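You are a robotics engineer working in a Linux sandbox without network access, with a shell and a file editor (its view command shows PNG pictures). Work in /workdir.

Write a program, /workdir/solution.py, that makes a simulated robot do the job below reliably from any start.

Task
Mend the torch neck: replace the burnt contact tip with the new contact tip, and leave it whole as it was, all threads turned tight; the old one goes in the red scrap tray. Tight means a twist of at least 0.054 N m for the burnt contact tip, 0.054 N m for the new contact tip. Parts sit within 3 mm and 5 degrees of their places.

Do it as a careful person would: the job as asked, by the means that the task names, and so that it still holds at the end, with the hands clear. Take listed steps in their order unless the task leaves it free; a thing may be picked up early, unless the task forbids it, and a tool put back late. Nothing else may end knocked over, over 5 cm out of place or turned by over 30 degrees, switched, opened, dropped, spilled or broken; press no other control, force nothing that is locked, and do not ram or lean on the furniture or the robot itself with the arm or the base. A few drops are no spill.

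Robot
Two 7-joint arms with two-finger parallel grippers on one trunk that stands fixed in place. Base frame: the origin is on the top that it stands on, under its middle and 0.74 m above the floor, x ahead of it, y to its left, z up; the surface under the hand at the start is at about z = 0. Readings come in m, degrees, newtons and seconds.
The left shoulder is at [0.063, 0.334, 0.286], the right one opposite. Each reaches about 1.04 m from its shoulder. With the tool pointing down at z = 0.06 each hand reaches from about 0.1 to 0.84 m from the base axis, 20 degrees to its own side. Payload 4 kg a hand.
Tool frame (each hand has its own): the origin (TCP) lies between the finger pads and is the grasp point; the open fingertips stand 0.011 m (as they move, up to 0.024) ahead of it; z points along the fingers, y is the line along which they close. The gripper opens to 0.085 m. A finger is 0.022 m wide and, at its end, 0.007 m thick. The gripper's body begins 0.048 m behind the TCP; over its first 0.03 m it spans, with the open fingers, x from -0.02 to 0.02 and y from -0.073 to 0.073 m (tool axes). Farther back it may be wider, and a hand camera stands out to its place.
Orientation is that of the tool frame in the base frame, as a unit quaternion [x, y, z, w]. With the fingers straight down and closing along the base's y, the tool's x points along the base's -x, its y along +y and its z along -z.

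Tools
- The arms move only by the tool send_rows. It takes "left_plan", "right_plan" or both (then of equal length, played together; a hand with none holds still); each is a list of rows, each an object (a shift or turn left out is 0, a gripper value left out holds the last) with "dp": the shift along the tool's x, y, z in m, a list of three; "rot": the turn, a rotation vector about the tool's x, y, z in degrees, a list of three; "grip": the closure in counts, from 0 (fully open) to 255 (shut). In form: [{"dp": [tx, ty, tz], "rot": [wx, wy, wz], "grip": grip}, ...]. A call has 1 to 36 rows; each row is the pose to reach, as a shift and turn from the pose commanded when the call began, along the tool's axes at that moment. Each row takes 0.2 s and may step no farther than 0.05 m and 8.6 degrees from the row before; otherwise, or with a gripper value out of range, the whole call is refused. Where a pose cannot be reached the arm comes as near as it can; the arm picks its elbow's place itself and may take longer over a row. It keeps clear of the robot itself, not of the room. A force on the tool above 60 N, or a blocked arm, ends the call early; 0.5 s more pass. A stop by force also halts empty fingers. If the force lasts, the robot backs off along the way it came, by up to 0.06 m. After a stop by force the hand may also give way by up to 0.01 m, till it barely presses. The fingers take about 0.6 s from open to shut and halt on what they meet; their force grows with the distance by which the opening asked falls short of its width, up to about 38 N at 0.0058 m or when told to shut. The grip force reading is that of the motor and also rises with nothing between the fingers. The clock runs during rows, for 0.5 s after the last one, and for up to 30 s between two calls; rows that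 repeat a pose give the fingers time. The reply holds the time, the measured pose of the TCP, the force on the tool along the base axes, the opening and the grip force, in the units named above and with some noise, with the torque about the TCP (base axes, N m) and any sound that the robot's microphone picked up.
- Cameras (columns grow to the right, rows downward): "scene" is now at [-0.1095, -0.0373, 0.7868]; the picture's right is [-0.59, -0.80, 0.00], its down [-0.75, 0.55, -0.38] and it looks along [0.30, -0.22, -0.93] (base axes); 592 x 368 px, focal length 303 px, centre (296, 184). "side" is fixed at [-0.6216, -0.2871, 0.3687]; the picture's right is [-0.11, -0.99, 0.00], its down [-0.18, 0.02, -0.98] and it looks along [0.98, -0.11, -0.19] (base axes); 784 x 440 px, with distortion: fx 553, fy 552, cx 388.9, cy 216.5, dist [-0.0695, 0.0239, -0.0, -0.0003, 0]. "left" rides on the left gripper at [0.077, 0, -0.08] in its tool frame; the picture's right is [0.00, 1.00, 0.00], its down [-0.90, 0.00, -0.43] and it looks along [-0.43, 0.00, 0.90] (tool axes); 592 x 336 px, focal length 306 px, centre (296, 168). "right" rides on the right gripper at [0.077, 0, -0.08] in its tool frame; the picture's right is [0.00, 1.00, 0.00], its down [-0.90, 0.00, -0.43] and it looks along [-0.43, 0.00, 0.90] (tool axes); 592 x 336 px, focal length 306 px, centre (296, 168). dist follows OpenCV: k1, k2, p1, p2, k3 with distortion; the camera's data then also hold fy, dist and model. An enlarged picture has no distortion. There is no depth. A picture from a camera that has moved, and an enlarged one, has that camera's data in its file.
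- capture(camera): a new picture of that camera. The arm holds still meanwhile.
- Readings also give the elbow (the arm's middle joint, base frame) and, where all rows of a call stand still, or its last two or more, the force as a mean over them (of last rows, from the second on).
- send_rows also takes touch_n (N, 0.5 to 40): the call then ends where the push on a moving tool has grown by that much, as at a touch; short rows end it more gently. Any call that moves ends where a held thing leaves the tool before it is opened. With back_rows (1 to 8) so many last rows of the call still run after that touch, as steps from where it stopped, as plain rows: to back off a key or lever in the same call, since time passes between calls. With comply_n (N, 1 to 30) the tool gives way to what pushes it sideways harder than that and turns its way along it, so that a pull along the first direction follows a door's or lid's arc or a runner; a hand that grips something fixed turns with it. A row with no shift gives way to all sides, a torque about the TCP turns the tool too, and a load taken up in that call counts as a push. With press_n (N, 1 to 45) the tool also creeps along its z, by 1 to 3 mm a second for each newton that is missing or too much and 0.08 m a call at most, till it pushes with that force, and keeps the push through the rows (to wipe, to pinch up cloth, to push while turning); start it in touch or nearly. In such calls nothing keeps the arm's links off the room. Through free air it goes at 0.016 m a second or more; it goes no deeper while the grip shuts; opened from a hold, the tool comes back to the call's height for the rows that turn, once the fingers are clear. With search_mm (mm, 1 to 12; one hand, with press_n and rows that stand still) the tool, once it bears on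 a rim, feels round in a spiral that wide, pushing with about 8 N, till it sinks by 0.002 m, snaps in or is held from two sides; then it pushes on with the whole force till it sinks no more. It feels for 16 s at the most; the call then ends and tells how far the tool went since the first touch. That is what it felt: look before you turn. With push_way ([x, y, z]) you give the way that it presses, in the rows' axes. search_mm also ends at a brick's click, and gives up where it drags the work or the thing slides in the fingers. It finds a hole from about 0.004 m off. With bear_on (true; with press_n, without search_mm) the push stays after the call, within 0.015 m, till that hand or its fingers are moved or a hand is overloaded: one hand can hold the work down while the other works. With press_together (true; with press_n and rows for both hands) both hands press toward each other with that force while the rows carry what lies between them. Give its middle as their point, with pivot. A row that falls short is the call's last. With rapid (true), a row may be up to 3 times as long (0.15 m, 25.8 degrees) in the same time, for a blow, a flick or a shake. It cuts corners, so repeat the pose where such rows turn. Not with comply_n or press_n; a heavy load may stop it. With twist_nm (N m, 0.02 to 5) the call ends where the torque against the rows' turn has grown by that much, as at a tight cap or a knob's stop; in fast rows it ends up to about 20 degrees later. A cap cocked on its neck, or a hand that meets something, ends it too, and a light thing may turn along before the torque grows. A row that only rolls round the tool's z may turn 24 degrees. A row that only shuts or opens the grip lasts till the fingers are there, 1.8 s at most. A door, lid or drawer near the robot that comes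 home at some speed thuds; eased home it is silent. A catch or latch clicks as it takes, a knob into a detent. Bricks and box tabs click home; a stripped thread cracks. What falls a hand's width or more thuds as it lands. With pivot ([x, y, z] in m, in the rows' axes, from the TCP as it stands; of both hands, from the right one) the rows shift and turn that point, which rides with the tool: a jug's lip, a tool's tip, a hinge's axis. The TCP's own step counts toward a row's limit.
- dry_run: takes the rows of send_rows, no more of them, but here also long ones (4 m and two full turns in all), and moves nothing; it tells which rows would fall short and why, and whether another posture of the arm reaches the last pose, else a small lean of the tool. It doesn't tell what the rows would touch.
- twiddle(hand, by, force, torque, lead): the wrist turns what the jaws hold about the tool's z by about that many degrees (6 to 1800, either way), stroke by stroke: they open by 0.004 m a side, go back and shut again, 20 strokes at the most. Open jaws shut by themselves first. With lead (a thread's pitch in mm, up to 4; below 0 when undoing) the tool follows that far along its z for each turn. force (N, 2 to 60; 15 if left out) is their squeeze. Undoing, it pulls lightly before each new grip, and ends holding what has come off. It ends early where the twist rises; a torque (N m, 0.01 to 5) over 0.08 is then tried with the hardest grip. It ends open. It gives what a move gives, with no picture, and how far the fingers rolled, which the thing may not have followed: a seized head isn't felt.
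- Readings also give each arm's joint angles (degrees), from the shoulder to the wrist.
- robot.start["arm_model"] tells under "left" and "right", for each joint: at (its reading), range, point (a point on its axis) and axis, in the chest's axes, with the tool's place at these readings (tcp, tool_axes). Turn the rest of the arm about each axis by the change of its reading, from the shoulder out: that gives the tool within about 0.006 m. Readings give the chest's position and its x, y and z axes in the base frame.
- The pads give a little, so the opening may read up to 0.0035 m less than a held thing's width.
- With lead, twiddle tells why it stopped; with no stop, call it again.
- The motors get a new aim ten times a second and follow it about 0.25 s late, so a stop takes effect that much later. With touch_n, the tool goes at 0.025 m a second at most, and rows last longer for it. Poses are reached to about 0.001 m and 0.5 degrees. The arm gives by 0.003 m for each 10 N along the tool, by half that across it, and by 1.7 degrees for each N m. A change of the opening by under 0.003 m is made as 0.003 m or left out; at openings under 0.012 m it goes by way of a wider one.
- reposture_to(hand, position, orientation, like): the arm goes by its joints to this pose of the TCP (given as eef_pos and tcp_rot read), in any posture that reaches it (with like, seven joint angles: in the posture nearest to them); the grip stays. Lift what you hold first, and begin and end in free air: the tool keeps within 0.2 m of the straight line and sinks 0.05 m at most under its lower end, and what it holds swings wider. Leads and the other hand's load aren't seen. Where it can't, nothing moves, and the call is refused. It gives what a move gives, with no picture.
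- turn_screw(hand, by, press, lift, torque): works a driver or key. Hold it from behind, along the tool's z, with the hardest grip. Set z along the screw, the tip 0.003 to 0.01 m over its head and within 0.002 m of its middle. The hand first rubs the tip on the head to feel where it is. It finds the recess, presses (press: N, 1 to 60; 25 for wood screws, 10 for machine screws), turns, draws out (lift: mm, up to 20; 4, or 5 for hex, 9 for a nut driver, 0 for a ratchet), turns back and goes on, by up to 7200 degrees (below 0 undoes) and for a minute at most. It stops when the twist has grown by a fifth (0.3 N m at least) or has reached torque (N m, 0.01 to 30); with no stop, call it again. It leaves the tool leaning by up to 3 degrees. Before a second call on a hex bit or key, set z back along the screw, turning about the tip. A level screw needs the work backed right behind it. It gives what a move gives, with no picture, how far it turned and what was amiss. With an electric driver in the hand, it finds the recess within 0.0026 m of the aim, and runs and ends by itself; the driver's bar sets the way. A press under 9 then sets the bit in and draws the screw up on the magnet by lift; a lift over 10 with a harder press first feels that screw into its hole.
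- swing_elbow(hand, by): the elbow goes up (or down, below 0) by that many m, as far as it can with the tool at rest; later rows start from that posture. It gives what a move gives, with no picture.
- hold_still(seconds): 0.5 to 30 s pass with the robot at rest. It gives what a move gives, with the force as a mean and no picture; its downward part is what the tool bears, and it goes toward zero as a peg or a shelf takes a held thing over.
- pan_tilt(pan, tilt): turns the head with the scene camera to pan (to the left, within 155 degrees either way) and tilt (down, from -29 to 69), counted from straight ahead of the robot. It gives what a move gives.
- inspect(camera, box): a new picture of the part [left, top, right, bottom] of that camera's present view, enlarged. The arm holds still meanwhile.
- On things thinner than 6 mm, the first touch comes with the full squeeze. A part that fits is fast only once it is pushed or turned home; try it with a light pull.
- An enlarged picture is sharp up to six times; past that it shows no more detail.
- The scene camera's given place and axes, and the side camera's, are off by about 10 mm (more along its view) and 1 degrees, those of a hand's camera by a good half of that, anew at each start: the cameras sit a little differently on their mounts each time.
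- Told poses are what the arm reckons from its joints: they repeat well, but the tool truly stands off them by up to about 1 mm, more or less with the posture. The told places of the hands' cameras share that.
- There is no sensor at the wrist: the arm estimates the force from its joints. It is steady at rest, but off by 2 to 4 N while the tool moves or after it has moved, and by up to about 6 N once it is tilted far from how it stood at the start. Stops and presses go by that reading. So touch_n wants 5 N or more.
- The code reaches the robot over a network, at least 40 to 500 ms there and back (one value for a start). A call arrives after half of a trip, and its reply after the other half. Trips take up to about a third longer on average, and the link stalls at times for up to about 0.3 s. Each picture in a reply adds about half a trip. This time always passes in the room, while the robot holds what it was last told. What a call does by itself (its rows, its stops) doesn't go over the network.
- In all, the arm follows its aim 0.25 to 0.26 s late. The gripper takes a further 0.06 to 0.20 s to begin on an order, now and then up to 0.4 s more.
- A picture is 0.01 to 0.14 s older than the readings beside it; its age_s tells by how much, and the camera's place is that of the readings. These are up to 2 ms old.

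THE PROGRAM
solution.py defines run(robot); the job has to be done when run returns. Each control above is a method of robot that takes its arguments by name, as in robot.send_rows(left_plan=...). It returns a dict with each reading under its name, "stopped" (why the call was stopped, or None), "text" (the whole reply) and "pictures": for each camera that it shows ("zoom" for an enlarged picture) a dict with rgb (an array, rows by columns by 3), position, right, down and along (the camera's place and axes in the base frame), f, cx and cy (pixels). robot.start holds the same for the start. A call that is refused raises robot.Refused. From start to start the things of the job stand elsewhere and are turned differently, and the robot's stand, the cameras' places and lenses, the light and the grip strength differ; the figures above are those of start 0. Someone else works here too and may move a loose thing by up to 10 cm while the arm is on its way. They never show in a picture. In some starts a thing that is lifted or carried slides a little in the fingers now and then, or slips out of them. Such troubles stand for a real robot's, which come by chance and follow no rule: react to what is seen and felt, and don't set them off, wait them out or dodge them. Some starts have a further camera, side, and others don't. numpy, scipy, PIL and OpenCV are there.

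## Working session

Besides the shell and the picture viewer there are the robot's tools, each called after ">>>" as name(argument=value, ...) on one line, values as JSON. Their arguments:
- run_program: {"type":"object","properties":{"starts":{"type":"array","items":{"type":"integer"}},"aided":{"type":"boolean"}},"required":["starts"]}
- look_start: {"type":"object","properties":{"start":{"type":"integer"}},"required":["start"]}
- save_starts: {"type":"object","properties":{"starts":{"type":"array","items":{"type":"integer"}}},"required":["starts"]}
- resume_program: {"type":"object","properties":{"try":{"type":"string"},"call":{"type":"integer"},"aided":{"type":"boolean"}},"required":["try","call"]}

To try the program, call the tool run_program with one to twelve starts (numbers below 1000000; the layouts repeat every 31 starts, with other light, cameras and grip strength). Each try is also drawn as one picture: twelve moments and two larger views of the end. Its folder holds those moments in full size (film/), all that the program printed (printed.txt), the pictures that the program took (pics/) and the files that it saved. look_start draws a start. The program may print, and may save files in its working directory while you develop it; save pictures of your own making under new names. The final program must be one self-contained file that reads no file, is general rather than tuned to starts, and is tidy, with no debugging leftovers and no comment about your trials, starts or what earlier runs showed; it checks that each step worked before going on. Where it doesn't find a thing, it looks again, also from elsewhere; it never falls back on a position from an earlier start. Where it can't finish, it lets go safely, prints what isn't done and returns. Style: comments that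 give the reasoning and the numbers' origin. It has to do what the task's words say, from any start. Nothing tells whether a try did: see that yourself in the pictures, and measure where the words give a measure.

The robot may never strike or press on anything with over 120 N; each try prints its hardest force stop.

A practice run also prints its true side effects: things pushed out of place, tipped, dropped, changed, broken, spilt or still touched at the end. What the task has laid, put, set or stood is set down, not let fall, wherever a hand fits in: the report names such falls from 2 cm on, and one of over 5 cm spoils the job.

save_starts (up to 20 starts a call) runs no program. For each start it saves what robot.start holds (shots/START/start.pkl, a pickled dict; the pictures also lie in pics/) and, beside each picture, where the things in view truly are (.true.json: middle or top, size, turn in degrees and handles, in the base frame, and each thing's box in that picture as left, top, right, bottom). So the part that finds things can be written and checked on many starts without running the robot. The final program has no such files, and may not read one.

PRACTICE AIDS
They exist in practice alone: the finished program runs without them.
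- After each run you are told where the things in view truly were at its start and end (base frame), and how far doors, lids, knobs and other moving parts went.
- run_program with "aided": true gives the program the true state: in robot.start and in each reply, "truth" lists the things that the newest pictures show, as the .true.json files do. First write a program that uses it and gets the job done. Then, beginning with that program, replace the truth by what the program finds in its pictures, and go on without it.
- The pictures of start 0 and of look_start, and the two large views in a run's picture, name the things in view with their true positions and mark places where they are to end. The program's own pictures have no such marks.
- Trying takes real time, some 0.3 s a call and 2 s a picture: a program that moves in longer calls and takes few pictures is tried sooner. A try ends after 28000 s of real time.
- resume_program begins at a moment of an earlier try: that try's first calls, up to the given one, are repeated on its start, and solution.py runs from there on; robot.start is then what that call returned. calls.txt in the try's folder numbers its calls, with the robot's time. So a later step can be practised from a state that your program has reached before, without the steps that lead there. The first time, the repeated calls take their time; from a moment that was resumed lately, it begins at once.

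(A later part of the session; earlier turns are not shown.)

View /workdir/o.png

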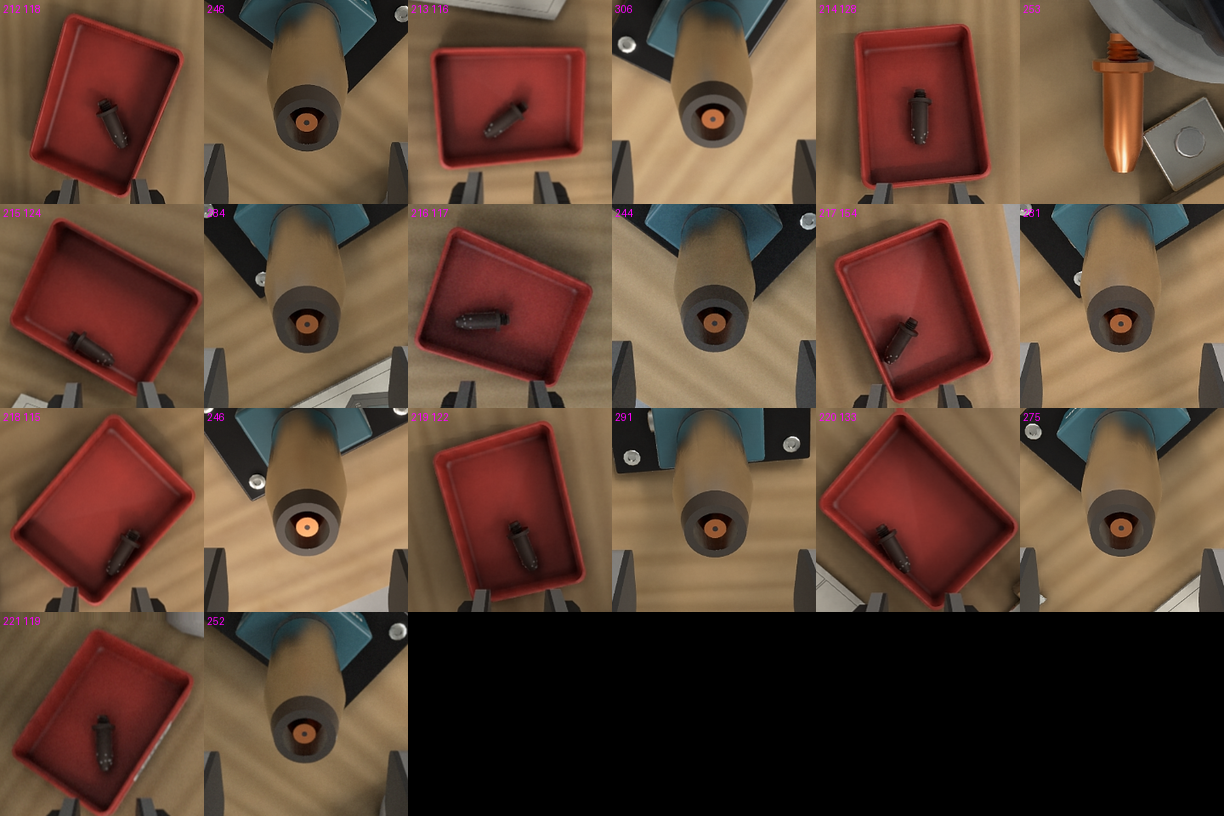

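```bash
cd /workdir && ls src; wc -l src/*; sed -n 1,420p solution.py
```

```text
0_head.py
a_geom.py
b_shapes.py
c_view.py
d_find.py
e_arm.py
f_hold.py
g_bench.py
h_hand.py
i_scout.py
j_job.py
    20 src/0_head.py
   134 src/a_geom.py
   145 src/b_shapes.py
   275 src/c_view.py
   203 src/d_find.py
   179 src/e_arm.py
   113 src/f_hold.py
   134 src/g_bench.py
   246 src/h_hand.py
   274 src/i_scout.py
   419 src/j_job.py
  2142 total
"""Replaces the burnt contact tip of a welding torch neck that stands upright in a clamp.

The nozzle is a push fit over the tip, so the order is: pull the nozzle off and stand it aside, unscrew the burnt
tip and lay it in the red tray, screw the new tip in, and push the nozzle home again.

The head's camera finds things roughly. The camera of the working hand, calibrated on the clamp, then measures them
to a fraction of a millimetre by fitting their outlines. Every move is planned round a model of the bench, and every
step is checked by sight or by feel and begun again if it went wrong. Lengths are in metres, in the base frame.
"""
import collections
import contextlib
import copy
import dataclasses
import functools
import itertools

import cv2
import numpy as np
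from scipy.ndimage import distance_transform_edt, map_coordinates
from scipy.spatial.transform import Rotation

UP = np.array([0.0, 0.0, 1.0])


# ---------------------------------------------------------------- geometry

def unit(v):
    v = np.asarray(v, float)
    return v / np.linalg.norm(v)


def turn(axis, degrees):
    return Rotation.from_rotvec(unit(axis) * np.radians(degrees)).as_matrix()


def level(degrees):
    """The level unit vector with this bearing."""
    return np.array([np.cos(np.radians(degrees)), np.sin(np.radians(degrees)), 0.0])


def bearing(v):
    return np.degrees(np.arctan2(v[1], v[0]))


def wrapped(radians):
    return (radians + np.pi) % (2 * np.pi) - np.pi


def angle_between(a, b):
    return np.degrees(np.arccos(np.clip(unit(a) @ unit(b), -1, 1)))


def frame(z, x):
    """Axes with this z, and with x as near to the given one as can be."""
    z = unit(z)
    x = unit(x - (x @ z) * z)
    return np.column_stack([x, np.cross(z, x), z])


def pointing_down(yaw):
    """Tool axes with the fingers straight down and the hand camera at this bearing."""
    return frame(-UP, level(yaw))


def any_frame(z):
    return frame(z, np.eye(3)[np.argmin(np.abs(z))])


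def upright(pose):
    """Whether a part with this pose (middle, axis) is within 26 degrees of standing on its lower end."""
    return pose[1][2] > 0.9


def box(x0, x1, y0, y1, z0, z1):
    return np.array([[x, y, z] for x in (x0, x1) for y in (y0, y1) for z in (z0, z1)], float)


def ring(radius, height, x=0.0, y=0.0, n=32):
    t = np.arange(n) * 2 * np.pi / n
    return np.column_stack([x + radius * np.cos(t), y + radius * np.sin(t), np.full(n, height)])


def lathe(sections):
    """Convex pieces of a turned part, from rows of (height, radius, height, radius)."""
    return [np.vstack([ring(r0, h0), ring(r1, h1)]) for h0, r0, h1, r1 in sections]


def place(points, pose):
    """Points of a thing that stands on the bench at pose = (x, y, yaw)."""
    return points @ turn(UP, pose[2]).T + [pose[0], pose[1], 0.0]


class Solid:
    """A box whose upright edges may be rounded; rounded all the way it is a cylinder."""

    def __init__(self, centre, half, axes=np.eye(3), rounding=0.0):
        self.centre, self.half = np.array(centre, float), np.array(half, float)
        self.axes, self.rounding = axes, rounding

    @staticmethod
    def spanning(x0, x1, y0, y1, z0, z1):
        low, high = np.array([x0, y0, z0]), np.array([x1, y1, z1])
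        return Solid((low + high) / 2, np.abs(high - low) / 2)

    @staticmethod
    def rod(start, end, radius):
        span = np.subtract(end, start)
        return Solid(np.add(start, end) / 2, [radius, radius, np.linalg.norm(span) / 2], any_frame(span), radius)

    def moved(self, shift, axes):
        return Solid(shift + axes @ self.centre, self.half, axes @ self.axes, self.rounding)

    def placed(self, pose):
        return self.moved(np.array([pose[0], pose[1], 0.0]), turn(UP, pose[2]))

    def grown(self, by):
        return Solid(self.centre, self.half + by, self.axes, self.rounding + by * (self.rounding > 0))

    def distance(self, points, overhead=1.0):
        """Signed distance of points; a gap over the top counts `overhead` times."""
        local = (points - self.centre) @ self.axes
        x = np.abs(local[..., 0]) - (self.half[0] - self.rounding)
        y = np.abs(local[..., 1]) - (self.half[1] - self.rounding)
        side = np.hypot(np.maximum(x, 0), np.maximum(y, 0)) + np.minimum(np.maximum(x, y), 0) - self.rounding
        end = np.abs(local[..., 2]) - self.half[2]
        if self.axes[2, 2] > 0.999:
            end = np.where(local[..., 2] > 0, end * overhead, end)
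        return np.hypot(np.maximum(side, 0), np.maximum(end, 0)) + np.minimum(np.maximum(side, end), 0)

    def blocks(self, points, eye):
        """Whether the line of sight from the eye to each point passes through it. Round counts as eight-sided."""
        faces = self.axes @ np.array([[1, 0, 0, 0.707, 0.707], [0, 1, 0, 0.707, -0.707], [0, 0, 1, 0, 0]])
        half = np.append(self.half, [0.707 * (self.half[:2].sum() - 2 * self.rounding) + self.rounding] * 2)
        start, ways = (eye - self.centre) @ faces, (points - eye) @ faces + 1e-12
        first, second = (-half - start) / ways, (half - start) / ways
        enter, leave = np.minimum(first, second).max(-1), np.maximum(first, second).min(-1)
        return (enter < leave) & (enter < 1) & (leave > 0)

    def skin(self, step):
        """Points on the surface, about `step` apart."""
        grids = [np.linspace(-h, h, int(np.ceil(2 * h / step)) + 1) for h in self.half]
        points = np.stack(np.meshgrid(*grids), -1).reshape(-1, 3)
        points = points[(np.abs(points) > self.half - 1e-9).any(1)]
        if self.rounding:
            flat = points[:, :2]
            flat *= np.minimum(1, self.rounding / (np.linalg.norm(flat, axis=1, keepdims=True) + 1e-9))
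        return self.centre + points @ self.axes.T


def hidden(points, eye, solids):
    covered = np.zeros(points.shape[:-1], bool)
    for solid in solids:
        covered |= solid.blocks(points, eye)
    return covered


# ---------------------------------------------------------------- the robot's shape
# The opening, the pads' width and the camera's mount are from the robot's description; the other sizes were
# measured in pictures of it, and rounded up.

CAMERA_PLACE = np.array([0.077, 0.0, -0.0805])
CAMERA_PITCH = 25.5
CAMERA_AXES = turn([0, 1, 0], -CAMERA_PITCH) @ turn(UP, 90)
FULL_OPENING = 0.085
PAD_HALF_WIDTH, PAD_LENGTH = 0.011, 0.0375


def fingertip_lead(opening):
    """How far the fingertips stand ahead of the TCP: they swing on 57 mm links, 11 mm open, 24.5 shut."""
    return np.sqrt(0.057 ** 2 - (opening / 2 - 0.0057) ** 2) - 0.0325


def finger_solids(opening):
    tip, inner = fingertip_lead(opening), opening / 2
    link_end = -0.063 - 0.022 * (opening / FULL_OPENING) ** 2
    solids = []
    for side in (1, -1):
        def part(half_x, y0, y1, z0, z1):
            return Solid.spanning(-half_x, half_x, side * y0, side * y1, z0, z1)
        solids += [part(PAD_HALF_WIDTH, inner, inner + 0.007, tip - PAD_LENGTH, tip),
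                   part(0.009, inner, inner + 0.0125, tip - 0.042, tip - 0.0065),
                   part(0.0135, inner, inner + 0.031, tip - 0.060, tip - 0.040),
                   part(0.0195, inner - 0.004, inner + 0.011, -0.048, tip - 0.040),
                   part(0.0135, 0.03, max(0.064, inner + 0.031), link_end - 0.006, tip - 0.058)]
    return solids


HAND_BODY = [Solid.spanning(-0.02, 0.02, -0.043, 0.043, -0.10, -0.048),      # palm
             Solid.rod([0, 0, -0.098], [0, 0, -0.14], 0.039),                # motor housing
             Solid.spanning(-0.055, -0.03, -0.016, 0.016, -0.12, -0.081),    # cable box
             Solid.spanning(0.03, 0.098, -0.016, 0.016, -0.116, -0.077),     # hand camera on its strut
             Solid.spanning(0.0, 0.077, -0.047, 0.047, -0.165, -0.137),      # the wrist's own camera module
             Solid.rod([0, 0, -0.14], [0, 0, -0.29], 0.046)]                 # wrist
WRIST_SETBACK = 0.31    # from the TCP back to where the wrist bends
JOINT_MARGIN = 0.12     # rad; kept from the joints' stops, for the corrections that follow a move
JOINT_LEVERS = np.array([0.65, 0.65, 0.45, 0.5, 0.25, 0.33, 0.1])   # from each joint's axis to the hand's far parts
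WORKING_RANGE = 0.85    # from the base axis, with the tool pointing down

# The stand carries the head on a pole, whose foot has a plate that juts out ahead.
POLE = [Solid.rod([0, 0, 0], [0, 0, 0.09], 0.052),
        Solid.spanning(-0.095, 0.077, -0.034, 0.034, 0.085, 0.112),
        Solid.rod([0, 0, 0.11], [-0.075, 0, 0.46], 0.024)]
HEAD = [Solid.rod([-0.075, 0, 0.46], [-0.14, 0, 0.76], 0.03), Solid([-0.14, 0, 0.82], [0.1, 0.1, 0.08], rounding=0.1)]


def pan_toward(point):
    return bearing(point[:2] - HEAD[1].centre[:2])


# ---------------------------------------------------------------- the things of the job
# Sizes (m) were measured in calibrated close-ups. Where things stand is found anew each time.

PLATE = (0.0593, 0.0391, 0.010)     # half length, half width and thickness of the clamp's base plate
SCREWS = [(x, y) for x in (-0.048, 0.048) for y in (-0.028, 0.028)]
CLAMP = [Solid.spanning(-0.06, 0.06, -0.04, 0.04, -0.01, PLATE[2]),
         Solid.spanning(-0.028, 0.028, -0.022, 0.022, 0.0, 0.049),      # the teal block
         Solid.spanning(-0.034, 0.034, -0.007, 0.007, 0.021, 0.036),    # the side bolt, on either end
         Solid.rod([0, 0, 0.045], [0, 0, 0.064], 0.015),
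         *[Solid.rod([x, y, 0], [x, y, 0.0127], 0.0052) for x, y in SCREWS]]
NOZZLE_SEAT = 0.064                 # height of the nozzle's lower end when it is home
NOZZLE_LOOSE = 0.076                # and when it only rests on the neck
NECK_TOP = 0.106
NECK = [Solid.rod([0, 0, NOZZLE_SEAT], [0, 0, 0.102], 0.0115), Solid.rod([0, 0, 0.1], [0, 0, NECK_TOP], 0.008)]
TIP_SEAT = 0.098                    # height of a tip's lower end when it is tight
TIP_LOOSE = 0.103                   # and when it only stands in the bore, on its first thread
PITCH_MM = 1.5

HOLDER = [Solid.spanning(-0.025, 0.025, -0.025, 0.025, -0.01, 0.016),
          Solid.spanning(-0.047, 0.047, -0.0115, 0.0115, -0.01, 0.0045)]

TRAY_HALF, TRAY_HEIGHT, TRAY_FLOOR = (0.06, 0.045), 0.026, 0.004
TRAY = [Solid.spanning(-0.06, 0.06, -0.045, 0.045, -0.01, TRAY_FLOOR),
        *[Solid.spanning(-0.06, 0.06, s * 0.040, s * 0.045, 0, TRAY_HEIGHT) for s in (1, -1)],
        *[Solid.spanning(s * 0.055, s * 0.06, -0.045, 0.045, 0, TRAY_HEIGHT) for s in (1, -1)]]

# The leaflet is a board that leans back on a prop. Its origin is its lower edge's middle.
BOARD_HALF, BOARD_LENGTH, BOARD_SLOPE = 0.21, 0.305, 60
BOARD_AXES = turn([1, 0, 0], BOARD_SLOPE)
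LEAFLET = [Solid.spanning(-BOARD_HALF, BOARD_HALF, -0.002, BOARD_LENGTH, -0.04, 0).moved(np.zeros(3), BOARD_AXES),
           Solid.spanning(-BOARD_HALF, BOARD_HALF, 0.09, 0.195, 0, 0.15)]
BENCH = Solid.spanning(-2, 2, -2, 2, -1, 0)
LOW_BENCH = BENCH.grown(-0.002)     # for grips on lying parts, which take the fingertips to 1 mm from the top


class Part:
    """A turned part. Its frame has the origin at mid length, and z toward the end that is up when fitted.

    `edge` is the look that falls off at its outline, and `marks` are the looks of patches that give it away."""

    def __init__(self, name, sections, seat, edge, marks=(), width=0.0, shank=(0, 0)):
        self.name, self.seat, self.marks, self.width = name, seat, marks, width
        self.length = sections[-1][2]
        sections = np.array(sections) - np.array([1, 0, 1, 0]) * self.length / 2
        self.cylinders = [(h0, h1, r0) for h0, r0, h1, r1 in sections if r0 == r1]
        self.shank = np.array(shank) - self.length / 2      # the stretch that the pads may take
        self.profile = np.vstack([np.linspace(row[:2], row[2:], 12) for row in sections]).T
        self.pieces, self.edge = lathe(sections), edge
        self.solids = [Solid.rod([0, 0, h0], [0, 0, h1], max(r0, r1)) for h0, r0, h1, r1 in sections]

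    def lying(self, point, heading, floor_at=lambda points: 0.0):
        """Its pose (middle, axis) at rest on its side: as low as what is under it allows."""
        (along, radii), slopes = self.profile, np.radians(np.arange(-40, 40, 0.5))
        floors = floor_at(point + np.outer(along, level(heading)))
        heights = (floors + np.outer(np.cos(slopes), radii) - np.outer(np.sin(slopes), along)).max(1)
        slope = slopes[np.argmin(heights)]
        return np.append(point[:2], heights.min()), np.cos(slope) * level(heading) + np.sin(slope) * UP

    def standing(self, point, floor=0.0):
        return np.array([point[0], point[1], floor + self.length / 2]), UP

    def silhouette(self, pose):
        """What shows of it in about this pose: the look, the pieces in its own frame, and how hazy (m) the edge is."""
        return self.edge, self.pieces, 0.0

    def solids_at(self, pose):
        return [solid.moved(pose[0], any_frame(pose[1])) for solid in self.solids]


class Nozzle(Part):
    """It is a mirror with a sooty mouth. Standing, it mirrors the bench and only the mouth shows. Lying, it
    mirrors the grey room over seven eighths of its width, and that band's edges are hazy by 3 mm."""

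    def silhouette(self, pose):
        if upright(pose):
            return 'dim', [NOZZLE_MOUTH], 0.0
        return self.edge, [piece * [0.875, 0.875, 1] for piece in self.pieces], 0.003


# Pilot, thread, collar, shank and nose.
TIP_SECTIONS = [(0, 0.00395, 0.0026, 0.00395), (0.0026, 0.0047, 0.0079, 0.0047), (0.0079, 0.00925, 0.0107, 0.00925),
                (0.0107, 0.00612, 0.034, 0.00612), (0.034, 0.00612, 0.042, 0.0034)]
TIP_SIZES = dict(width=0.0123, shank=(0.0107, 0.034))
NEW_TIP = Part('new contact tip', TIP_SECTIONS, TIP_SEAT, 'red over green', ['copper'], **TIP_SIZES)
OLD_TIP = Part('burnt contact tip', TIP_SECTIONS, TIP_SEAT, 'short of red', ['burnt'], **TIP_SIZES)
NECK_RING = Part('brass top of the neck', [(0, 0.008, 0.0036, 0.008), (0.0036, 0.008, 0.0043, 0.0073)],
                 NECK_TOP - 0.0043, 'green over blue')
NOZZLE = Nozzle('nozzle', [(0, 0.015, 0.054, 0.015), (0.054, 0.015, 0.078, 0.0101)], NOZZLE_SEAT, 'colourless',
                ['pale', 'sooty'], width=0.030, shank=(0.018, 0.054))
NOZZLE_MOUTH = np.vstack([ring(0.0101, 0.039), ring(0.0113, 0.033)])    # the sooty top 6 mm of its cone


# ---------------------------------------------------------------- pictures

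PLAIN_TINT = (0.18, 0.3)     # the bench's colour ratios in white light


def ramp(value, zero, one):
    return np.clip((value - zero) / (one - zero), 0, 1)


def colour_logs(rgb):
    """Logs of brightness, red over green and green over blue. Shade leaves the last two alone."""
    logs = np.log(rgb + 8)      # the offset keeps the grain of dark pixels from counting as colour
    return logs.mean(2), logs[..., 0] - logs[..., 1], logs[..., 1] - logs[..., 2]


def bench_tint(picture):
    """The bench's two colour ratios as this camera shows them: the commonest yellowish colour."""
    _, red, yellow = colour_logs(cv2.GaussianBlur(picture['rgb'].astype(np.float32), (0, 0), 1.5))
    tan = (red > 0.03) & (red < 0.45) & (yellow > 0.16)
    return np.array([np.median(red[tan]), np.median(yellow[tan])]) if tan.mean() > 0.03 else None


class View:
    """A picture with its camera. Colours are judged against the bench's, which takes out the colour cast."""

    def __init__(self, picture, tint, position=None):
        self.rgb = cv2.GaussianBlur(picture['rgb'].astype(np.float32), (0, 0), 0.8)
        self.size = np.array(self.rgb.shape[1::-1])
        self.f, self.centre = picture['f'], np.array([picture['cx'], picture['cy']])
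        self.position = np.array(picture['position'] if position is None else position, float)
        self.axes = Rotation.from_matrix(np.column_stack([picture[k] for k in ('right', 'down', 'along')])).as_matrix()
        self.screens, self.maps = [], {}
        self.needs_bench = False    # whether a point counts as shown only with the bench behind it
        light, red, yellow = colour_logs(self.rgb)
        tint = PLAIN_TINT if tint is None else tint
        self.red, self.yellow = red - tint[0], yellow - tint[1]
        self.wood = ramp(np.hypot(self.red, self.yellow), 0.15, 0.08)
        self.light = light - np.median(light[self.wood > 0.5] if self.wood.mean() > 0.02 else light)

    def remounted(self, error):
        """The same picture from a camera that is shifted (m) and turned (rad) in its own axes."""
        other = copy.copy(self)
        other.position = self.position + self.axes @ error[:3]
        other.axes = self.axes @ Rotation.from_rotvec(error[3:]).as_matrix()
        return other

    def over_bench(self, more_screens=()):
        """The same picture for a grey thing, which has no outline against the leaflet or the robot."""
        other = copy.copy(self)
        other.screens, other.needs_bench = self.screens + list(more_screens), True
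        vars(other).pop('open_sight', None)
        return other

    def project(self, points):
        local = (points - self.position) @ self.axes
        return self.centre + self.f * local[..., :2] / np.maximum(local[..., 2:], 1e-3)

    def on_level(self, pixels, height):
        flat = (pixels - self.centre) / self.f
        rays = flat @ self.axes[:, :2].T + self.axes[:, 2]
        return self.position + rays * (height - self.position[2]) / np.minimum(rays[..., 2:], -1e-3)

    def scale(self, point):
        """Pixels per metre at this point."""
        return self.f / np.linalg.norm(point - self.position)

    def window(self, point, radius):
        """The box of pixels round a point, of the picture's shape. Enlarging past six times shows no more."""
        half = self.size / 2 * np.clip(2 * radius * self.scale(point) / self.size[1], 1 / 6, 1)
        middle = np.clip(self.project(point), half, self.size - half)
        return [int(round(edge)) for edge in (*(middle - half), *(middle + half))]

    def shows(self, points):
        pixels = self.project(points)
        ends = self.on_level(pixels, 0.0) if self.needs_bench else points
        return ((pixels > 1) & (pixels < self.size - 1)).all(-1) & ~hidden(ends, self.position, self.screens)

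    def open_sight(self):
        """Which pixels look down to the bench's level past the screens. A border of zeros surrounds it."""
        grid = np.stack(np.meshgrid(*[np.arange(2, n, 4) for n in self.size]), -1)
        clear = np.uint8(~hidden(self.on_level(grid, 0.0), self.position, self.screens))
        return np.pad(cv2.resize(clear, tuple(self.size), interpolation=cv2.INTER_NEAREST), 1)

    def votes(self, look, points, blur):
        """For each point, +1 to -1 for having the look or not, and whether this view has a say."""
        u, v = np.moveaxis(np.clip(self.project(points) + 1, 0, self.size + 1).astype(int), -1, 0)
        seen = self.open_sight[v, u]
        return np.pad(2 * self.map(look, blur) - 1, 1)[v, u] * seen, seen

    def map(self, look, blur=0):
        """How much each pixel has this look, from 0 to about 1."""
        if (look, blur) not in self.maps:
            self.maps[look, blur] = (cv2.GaussianBlur(self.map(look), (0, 0), blur) if blur
                                     else self.classify(look).astype(np.float32))
        return self.maps[look, blur]

    def classify(self, look):
        """Against the wood's ratios (0, 0; grain +-0.04), grey lies at (-0.18, -0.29), teal at (-0.5, -0.35),
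        the tray's red at (0.75, -0.2), copper near (0.4, 0.15), the burnt tip at (0, -0.21) and the nozzle's
        soot at (-0.085, -0.2)."""
        if look.startswith('not '):
            return 1 - self.map(look[4:])
        light, red, yellow = self.light, self.red, self.yellow
        grey = ramp(np.hypot(red + 0.18, yellow + 0.29), 0.17, 0.10)
        return {
            'wood': lambda: self.wood,
            'teal': lambda: ramp(red, -0.30, -0.40),
            'red': lambda: ramp(red - yellow, 0.45, 0.70) * ramp(yellow, 0.05, -0.05),
            'near teal': lambda: cv2.dilate(self.map('teal', 1), np.ones([int(0.06 * self.scale(np.zeros(3)))] * 2)),
            'copper': lambda: ramp(red, 0.08, 0.28) * ramp(yellow, -0.12, -0.02),
            'red over green': lambda: (self.rgb[..., 0] - self.rgb[..., 1]) / 100,
            'green over blue': lambda: (self.rgb[..., 1] - self.rgb[..., 2]) / 100,
            'off grey': lambda: 0.85 * red - 0.53 * yellow,     # across the line from wood to grey, where shade lies
            'burnt': lambda: (ramp(np.abs(self.map('off grey', 1) - 0.14), 0.11, 0.05) * ramp(yellow, -0.03, -0.11)
                              * ramp(light, -0.15, -0.4)),
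            'sooty': lambda: (ramp(np.hypot(red + 0.085, yellow + 0.2), 0.12, 0.06)
                              * ramp(np.abs(light + 0.65), 0.55, 0.35)),
            'short of red': lambda: -self.rgb[..., 0] / 100,
```

```bash
cd /workdir && sed -n 420,800p solution.py
```

```text
            'short of red': lambda: -self.rgb[..., 0] / 100,
            'black': lambda: ramp(light, -0.7, -1.1),
            'pale': lambda: grey * ramp(light, -0.7, -0.4),
            'colourless': lambda: ramp(yellow, 0.0, -0.3),
            'bright': lambda: np.exp(light),
            'dim': lambda: -np.exp(light),
        }[look]()

    def sample(self, look, pixels):
        """The map's values there; NaN outside the picture. Pixel centres lie at half numbers."""
        flat = (pixels.reshape(-1, 2) - 0.5).T[::-1]
        values = map_coordinates(self.map(look), flat, order=1, cval=np.nan)
        return values.reshape(pixels.shape[:-1])

    def blobs(self, look, height, least, most):
        """Patches of this look whose area (m2) lies in the range: their points on a level at that height."""
        count, labels, stats, middles = cv2.connectedComponentsWithStats(
            np.uint8(self.map(look, 1) > 0.5) * self.open_sight[1:-1, 1:-1])
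        found = []
        for i in range(1, count):
            point = self.on_level(middles[i] + 0.5, height)
            if least < stats[i, cv2.CC_STAT_AREA] / self.scale(point) ** 2 < most:
                found.append(point)
        return found


def match(views, template, poses, blur):
    """How well a standing thing fits at each pose (x, y, yaw), from -1 to 1.

    The template lists points of the thing with the look that they should have. Points that no
    view shows count as nothing, so a half hidden thing is still found."""
    cos, sin = np.cos(np.radians(poses[:, 2:])), np.sin(np.radians(poses[:, 2:]))
    total = np.zeros(len(poses))
    for points, look in template:
        x, y, z = points.T
        there = np.stack([poses[:, :1] + cos * x - sin * y, poses[:, 1:2] + sin * x + cos * y, z + 0 * cos], -1)
        votes, voters = 0, 0
        for view in views:
            pixels = max(1, round(blur * view.scale(np.append(poses[:, :2].mean(0), 0))))
            vote, seen = view.votes(look, there, pixels)
            votes, voters = votes + vote, voters + seen
        total += (votes / np.maximum(voters, 1)).mean(1)
    return total / len(template)


def search(views, template, poses, step, yaw_step, rounds=3):
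    """The best of these poses, refined on ever finer grids, and its score."""
    around = np.stack(np.meshgrid(*[np.arange(-2, 3)] * 3), -1).reshape(-1, 3)
    for _ in range(rounds + 1):
        margin = max(0.7 * step, 0.003)
        scores = np.concatenate([match(views, template(margin), batch, 0.6 * margin)
                                 for batch in np.array_split(poses, len(poses) // 4000 + 1)])
        best = poses[np.argmax(scores)]
        step, yaw_step = step / 2, yaw_step / 2
        poses = best + around * [step, step, yaw_step]
    return best, scores.max()


def pose_grid(middle, reach, step, yaws):
    offsets = np.arange(-reach, reach + step / 2, step)
    return np.stack(np.meshgrid(middle[0] + offsets, middle[1] + offsets, yaws), -1).reshape(-1, 3)


def hull_sides(pixels):
    """The convex outline of these pixels: corner indices, and each side's outward normal."""
    corners = cv2.convexHull(pixels.astype(np.float32), returnPoints=False)[:, 0]
    sides = np.roll(pixels[corners], -1, 0) - pixels[corners]
    lengths = np.linalg.norm(sides, axis=1) + 1e-9
    normals = sides[:, ::-1] * [1, -1] / lengths[:, None]
    return corners, lengths, normals * np.sign(((pixels[corners] - pixels.mean(0)) * normals).sum())


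def outline_samples(view, groups):
    """Points along the visible outlines, each as a blend of two of its piece's points.

    Groups are (look, convex pieces), listed from back to front; the pieces of a group make one
    silhouette, and a group without a look only hides what is behind it."""
    pieces = [(rank, look, points) for rank, (look, group) in enumerate(groups) for points in group]
    pixels = [view.project(points) for _, _, points in pieces]
    hulls = [hull_sides(p) for p in pixels]
    first = np.cumsum([0] + [len(p) for p in pixels])
    for i, (rank, look, points) in enumerate(pieces):
        if look is None:
            continue
        corners, lengths, normals = hulls[i]
        run = np.append(0, np.cumsum(lengths))
        count = int(np.clip(run[-1] / 4, 12, 90))
        along = (np.arange(count) + 0.5) * run[-1] / count
        side = np.searchsorted(run, along) - 1
        share = ((along - run[side]) / lengths[side])[:, None]
        a, b = corners[side], np.roll(corners, -1)[side]
        spots = (1 - share) * pixels[i][a] + share * pixels[i][b]
        keep = view.shows((1 - share) * points[a] + share * points[b])
        for j, (other_rank, _, _) in enumerate(pieces):
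            if j != i and other_rank >= rank:
                other_corners, _, other_normals = hulls[j]
                outside = (spots @ other_normals.T - (pixels[j][other_corners] * other_normals).sum(1)).max(1)
                keep &= outside > (0.3 if other_rank == rank else 2.5)
        if keep.any():
            yield look, spots[keep], normals[side][keep], first[i] + a[keep], first[i] + b[keep], share[keep]


def edge_offsets(view, look, spots, normals, reach):
    """How far out along each normal the look falls off most steeply (pixels); NaN where it doesn't.

    A fall of under 0.08 may be the wood's grain. A parabola through the peak gives the fraction of a pixel."""
    steps = np.arange(-np.ceil(reach), np.ceil(reach) + 0.1, 0.5)
    line = spots[:, None] + steps[:, None] * normals[:, None]
    span = normals[:, None] * np.clip(reach / 6, 1, 3)
    drop = np.nan_to_num(view.sample(look, line - span) - view.sample(look, line + span))
    best = np.argmax(drop * np.exp(-0.5 * (steps / reach) ** 2), 1).clip(1, len(steps) - 2)
    before, peak, after = (drop[np.arange(len(spots)), best + k] for k in (-1, 0, 1))
    fine = np.clip(0.25 * (before - after) / np.minimum(before - 2 * peak + after, -1e-6), -0.5, 0.5)
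    return np.where((peak > 0.08) & (peak > 0.95 * np.maximum(before, after)), steps[best] + fine, np.nan)


def fit_outlines(scene, guess, spread, reaches):
    """Fits numbers to pictures by the outlines that they predict.

    scene(numbers) gives the views and the groups of pieces. The numbers are held to the guess by
    its spread. Edges are sought within each of the reaches (m) in turn. Returns the numbers and the
    share of the visible outline that lies on an edge."""
    guess, spread = np.array(guess, float), np.array(spread, float)
    numbers, support = guess.copy(), 0.0

    def stacked(values):
        views, groups = scene(values)
        points = np.vstack([piece for _, group in groups for piece in group])
        return [view.project(points) for view in views], points.mean(0)

    for reach in reaches:
        views, groups = scene(numbers)
        pixels, middle = stacked(numbers)
        nudged = [stacked(numbers + 0.01 * step)[0] for step in np.diag(spread)]
        offsets, slopes = [], []
        for k, view in enumerate(views):
            scale = view.scale(middle)
            rates = np.stack([(moved[k] - pixels[k]) * 100 for moved in nudged], -1)
            for look, spots, normals, a, b, share in outline_samples(view, groups):
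                offsets.append(edge_offsets(view, look, spots, normals, max(2.5, reach * scale)) / scale)
                blend = (1 - share[..., None]) * rates[a] + share[..., None] * rates[b]
                slopes.append((blend * normals[..., None]).sum(1) / scale)
        if not offsets:
            return numbers, 0.0
        offsets, slopes = np.concatenate(offsets), np.vstack(slopes)
        found = ~np.isnan(offsets)
        offsets, slopes, step = offsets[found], slopes[found], np.zeros(len(guess))
        for _ in range(6):
            # Cauchy weights drop stray edges. Neighbouring samples err alike, so four count as one.
            weights = 1 / ((reach / 4) ** 2 + (offsets - slopes @ step) ** 2) / 4
            step = np.linalg.solve(slopes.T @ (slopes * weights[:, None]) + np.eye(len(guess)),
                                   slopes.T @ (weights * offsets) - (numbers - guess) / spread)
        numbers = numbers + step * spread
        support = np.sum(np.abs(offsets - slopes @ step) < reach / 2) / max(len(found), 30)
    return numbers, support


# ---------------------------------------------------------------- finding things

def rectangle(half_x, half_y, height, step):
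    """Points round a level rectangle."""
    points = Solid([0, 0, height], [half_x, half_y, 0]).skin(step)
    return points[(np.abs(points[:, :2]) > np.array([half_x, half_y]) - 1e-9).any(1)]


# Each template takes the margin by which its points keep off the thing's edges.

def clamp_template(margin):
    """The leaflet's drawings of the clamp fail on the wood round it."""
    return [(rectangle(PLATE[0] - margin - 0.002, PLATE[1] - margin - 0.002, PLATE[2], 0.012), 'black'),
            (rectangle(0.026 - margin, 0.02 - margin, 0.04, 0.012), 'teal'),
            (rectangle(PLATE[0] + 2 * margin, PLATE[1] + 2 * margin, 0.005, 0.012), 'wood')]


def tray_template(margin):
    return [(rectangle(TRAY_HALF[0] - margin, TRAY_HALF[1] - margin, TRAY_HEIGHT, 0.01), 'red'),
            (rectangle(TRAY_HALF[0] - margin, TRAY_HALF[1] - margin, 0.002, 0.01), 'red'),
            (rectangle(TRAY_HALF[0] + margin, TRAY_HALF[1] + margin, TRAY_HEIGHT, 0.01), 'not red')]


def holder_template(margin):
    """The block is as tan as the bench; its hole and its two steel tabs give it away."""
    ends = np.array([[x, y, 1] for x in (1, -1) for y in (1, -1)])
    inset = min(margin, 0.005)
    return [(ring(0.005 - min(margin, 0.004), 0.016, n=6), 'black'),
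            (np.vstack([ends * [x, 0.0115 - inset, 0.004] for x in (0.034, 0.047 - inset)]), 'not wood'),
            (np.vstack([ring(r, 0.016, n=8) for r in (0.006 + margin, 0.018)]), 'wood'),
            (np.vstack([ends * [0.04, 0.0115 + margin, 0.002], ends * [0.047 + margin, 0.005, 0.002]]), 'wood')]


def leaflet_template(margin):
    """Paper along the rim, wood outside the low edges, and teal drawings, which the floor hasn't."""
    def on_board(xs, ups):
        return np.array([[x, up, 0] for x in xs for up in ups]) @ BOARD_AXES.T
    across, sides = np.linspace(-0.19, 0.19, 12), np.array([1, -1])
    paper = np.vstack([on_board(across, [margin]), on_board(across[::2], [0.1, 0.2, BOARD_LENGTH - 0.02])])
    return [(paper, 'not wood'),
            (on_board(sides * (BOARD_HALF - margin), np.linspace(0.02, 0.28, 8)), 'not wood'),
            (on_board(across, [-1.5 * margin]), 'wood'),
            (on_board(sides * (BOARD_HALF + margin), np.linspace(0.0, 0.1, 6)), 'wood'),
            (on_board([-0.14, 0, 0.14], [0.06, 0.18]), 'near teal')]


def part_template(part, height, margin):
    """A lying part has its colour along its axis, and not beside it or past its ends."""
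    along, radii = part.profile[:, ::3]
    past_ends = along[[0, -1]] * (1 + 3 * margin / part.length)
    outline = np.hstack([(along, radii + margin), (along, -radii - margin), (past_ends, [0, 0])])
    inside, outside = (np.column_stack([x, y, np.full(len(x), height)]) for x, y in ((0.9 * along, 0 * along), outline))
    return [(inside, part.marks[0]), (outside, 'not ' + part.marks[0])]


def distinct(points, apart):
    """The points in their order, but for those near an earlier one."""
    points, kept = np.reshape(points, (-1, 3)), []
    while len(points):
        kept.append(points[0])
        points = points[np.linalg.norm(points[:, :2] - points[0, :2], axis=1) > apart]
    return kept


def by_distance(points, middle):
    return sorted(points, key=lambda point: np.linalg.norm(point - middle))


def best_match(views, template, seeds, reach, step, yaws, least):
    """The best pose near any of the seeds, or None if nothing there scores enough."""
    found = [search(views, template, pose_grid(seed, reach, step, yaws), step, yaws[1] - yaws[0])
             for seed in distinct(seeds, reach) if np.hypot(seed[0], seed[1]) < WORKING_RANGE]
    pose, score = best_fit(found + [(None, -1)])
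    return pose if score > least else None


# The seeds' limits bracket the true areas: 25 cm2 for the teal block, 108 for the tray and 0.9 for the holder's hole.
# The least scores let a thing pass that is half hidden. The holder has the least colour, so it needs the most.

def find_clamp(views):
    seeds = [seed for view in views for seed in view.blobs('teal', 0.04, 3e-4, 8e-3)]
    return best_match(views, clamp_template, seeds, 0.024, 0.008, np.arange(0, 180, 15), 0.25)


def find_tray(views):
    seeds = [seed for view in views for seed in view.blobs('red', 0.015, 1.5e-3, 2.5e-2)]
    return best_match(views, tray_template, seeds, 0.05, 0.01, np.arange(0, 180, 15), 0.3)


def find_holder(views):
    seeds = [seed for view in views for seed in view.blobs('black', 0.016, 2e-5, 1.3e-4)]
    seeds = np.array(distinct(seeds, 0.004)).reshape(-1, 3)
    seeds = seeds[match(views, holder_template(0.004)[::2], seeds * [1, 1, 0], 0.001) > 0.2] if len(seeds) else []
    return best_match(views, holder_template, seeds, 0.004, 0.004, np.arange(0, 180, 10), 0.45)


def find_leaflet(views, clamp):
    """It stands within reading range of the work, and faces it."""
    poses = pose_grid(clamp, 0.5, 0.025, np.arange(0, 360, 10))
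    to_work = clamp[:2] - poses[:, :2]
    ahead = to_work[:, 0] * np.sin(np.radians(poses[:, 2])) - to_work[:, 1] * np.cos(np.radians(poses[:, 2]))
    pose, score = search(views, leaflet_template, poses[ahead > 0.04], 0.025, 10, rounds=4)
    return pose if score > 0.25 else None


def clamp_outlines(pose, look, nozzle_on):
    """The plate, its screw heads and the nozzle's dark mouth. The first, wide pass uses the black plate alone."""
    fine = look == 'dim'
    groups = [(look, [box(-PLATE[0], PLATE[0], -PLATE[1], PLATE[1], 0, PLATE[2])]),
              ('bright' if fine else None, [ring(0.0052, 0.0127, x, y, 16) for x, y in SCREWS]),
              (None, [box(-0.029, 0.029, -0.023, 0.023, 0.01, 0.05),
                      np.vstack([ring(0.016, 0.05), ring(0.016, 0.12), ring(0.011, 0.136)])])]
    if fine and nozzle_on:
        groups.append((look, [NOZZLE_MOUTH + (NOZZLE_SEAT + NOZZLE.length / 2) * UP]))
    return [(look, [place(piece, pose) for piece in pieces]) for look, pieces in groups]


def fit_camera_and_clamp(views, clamp):
    """The hand camera's mounting error and the clamp's pose, from views with the hand turned different ways.

    The error turns with the hand and the clamp doesn't, which tells them apart."""
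    numbers = np.append(np.zeros(6), clamp)
    # A hand camera sits about 5 mm and half a degree off its given place, and more along its view.
    spread = [0.004, 0.004, 0.008, 0.007, 0.007, 0.007, 0.01, 0.01, 3]
    for look, reaches in (('black', (0.02, 0.016, 0.012, 0.008, 0.004)), ('dim', (0.006, 0.004, 0.002, 0.001, 0.001))):
        numbers, support = fit_outlines(
            lambda x: ([view.remounted(x[:6]) for view in views], clamp_outlines(x[6:], look, True)),
            numbers, spread, reaches)
    return numbers[:6], numbers[6:], support


def fit_part(views, part, pose, shift, lean, reaches=(0.004, 0.002, 0.001, 0.0006)):
    """A part's pose near the given one, and its support. `shift` (m) and `lean` (degrees) are how far off it may be."""
    axes, (look, pieces, haze) = any_frame(pose[1]), part.silhouette(pose)
    spread = np.array([*(np.ones(3) * shift), np.radians(lean), np.radians(lean)])
    if haze:
        # A hazy edge tells neither height nor slope. It is also easily matched, so its support counts cubed.
        views, axes, spread[2:4] = [view.over_bench() for view in views], frame(pose[1], UP), 1e-5

    def posed(numbers):
        return numbers[:3], unit(axes @ [numbers[3], numbers[4], 1])

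    def scene(numbers):
        middle, axis = posed(numbers)
        return views, [(look, [middle + piece @ frame(axis, axes[:, 0]).T for piece in pieces])]
    numbers, support = fit_outlines(scene, [*pose[0], 0, 0], spread, np.maximum(reaches, haze))
    return posed(numbers), support ** (3 if haze else 1)


def best_fit(fits):
    return max(fits, key=lambda fit: fit[1])


def colour_share(view, part, pose):
    """How much of a part in this pose is in sight, and has the part's colour there."""
    inset = 0.15 if upright(pose) else 0.5      # a standing nozzle has its colour on the rim alone
    _, pieces, haze = part.silhouette(pose)
    inner = np.vstack([piece[::4] + inset * (piece.mean(0) - piece[::4]) for piece in pieces])
    points = pose[0] + inner @ any_frame(pose[1]).T
    colours = view.sample(part.marks[-1 if upright(pose) else 0], view.project(points))
    return np.mean(np.nan_to_num(colours) * (view.over_bench() if haze else view).shows(points))


def merit(view, part, pose, support):
    """How well a fitted pose explains the picture."""
    if colour_share(view, part, pose) < 0.4:
        return 0.0
    if upright(pose):
        return support - 0.15   # on its end a part has a short outline, which is more easily matched
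    if part is NOZZLE:
        # The soot on its mouth tells its ends apart.
        band = pose[0] + np.outer(np.linspace(0.034, 0.038, 4), pose[1]) + 0.01 * UP
        return support + 0.25 * np.nan_to_num(view.sample('sooty', view.project(band))).mean()
    return support


def recognise(view, part, point, bench):
    """The pose of the part that shows round this point, on its side or on its end; None if it isn't there.

    Its colour gives a first guess, and outlines are fitted from that and from all headings. Shade and
    neighbours may take away half of a true outline, hence the low bar for the support."""
    low = bench.landing(view, point, 0.6 * part.width)
    poses = pose_grid(low, 0.5 * part.length, 0.1 * part.length, np.arange(0, 360, 15))
    (x, y, heading), _ = search([view], functools.partial(part_template, part, low[2]), poses, 0.1 * part.length, 15, 2)
    middle = bench.landing(view, np.array([x, y, low[2]]), 0.6 * part.width)

    def either_way(middle, heading):
        return [part.lying(middle + shift * level(heading), heading + flip, bench.floor_at)
                for flip in (0, 180) for shift in (-0.004, 0, 0.004)]
    guesses = either_way(middle, heading) + [part.lying(low, heading, bench.floor_at) for heading in range(0, 360, 30)]
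    for height in np.array([0.5, 0.95]) * part.length:
        high = bench.landing(view, point, height)
        guesses.append(part.standing(high, bench.floor_at(high[None])[0]))

    def best(poses, *how):
        fits = [fit_part([view], part, pose, *how) for pose in poses]
        return best_fit((pose, merit(view, part, pose, support)) for pose, support in fits)
    pose, _ = best(guesses, (0.006, 0.006, 0.002), 10, (0.006, 0.004, 0.002))
    settled = [] if upright(pose) else either_way(pose[0], bearing(pose[1]))
    pose, support = best([pose] + settled, (0.003, 0.003, 0.002), 5)
    return pose if support > 0.42 else None


# ---------------------------------------------------------------- reach, clearance and routes

class Chain:
    """One arm's joints. All methods work on many postures at once; angles are in radians."""

    def __init__(self, start, side):
        model = start['arm_model'][side]
        origin, axes = np.array(start['chest position']), np.array(start['chest axes']).T
        self.zero, self.limits = np.radians(model['at']), np.radians(model['range'])
        self.ways = np.array([unit(axes @ way) for way in model['axis']])
        self.points = origin + np.array(model['point']) @ axes.T
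        self.tcp = origin + axes @ model['tcp']
        self.tool = Rotation.from_matrix(axes @ np.array(model['tool_axes']).T).as_matrix()
        self.shoulder = np.append(self.points[0, :2], self.points[1, 2])
        self.upper_arm, self.forearm = np.linalg.norm(np.diff(self.points[1::2], axis=0), axis=1)
        foot = self.shoulder * [1, 1, 0]
        self.column = [Solid.rod(foot, self.shoulder, 0.048),
                       Solid.rod(self.shoulder - 0.08 * UP, self.shoulder + 0.06 * UP, 0.066)]

    def forward(self, joints):
        """TCP, tool axes, and a point and the direction of each joint's axis."""
```

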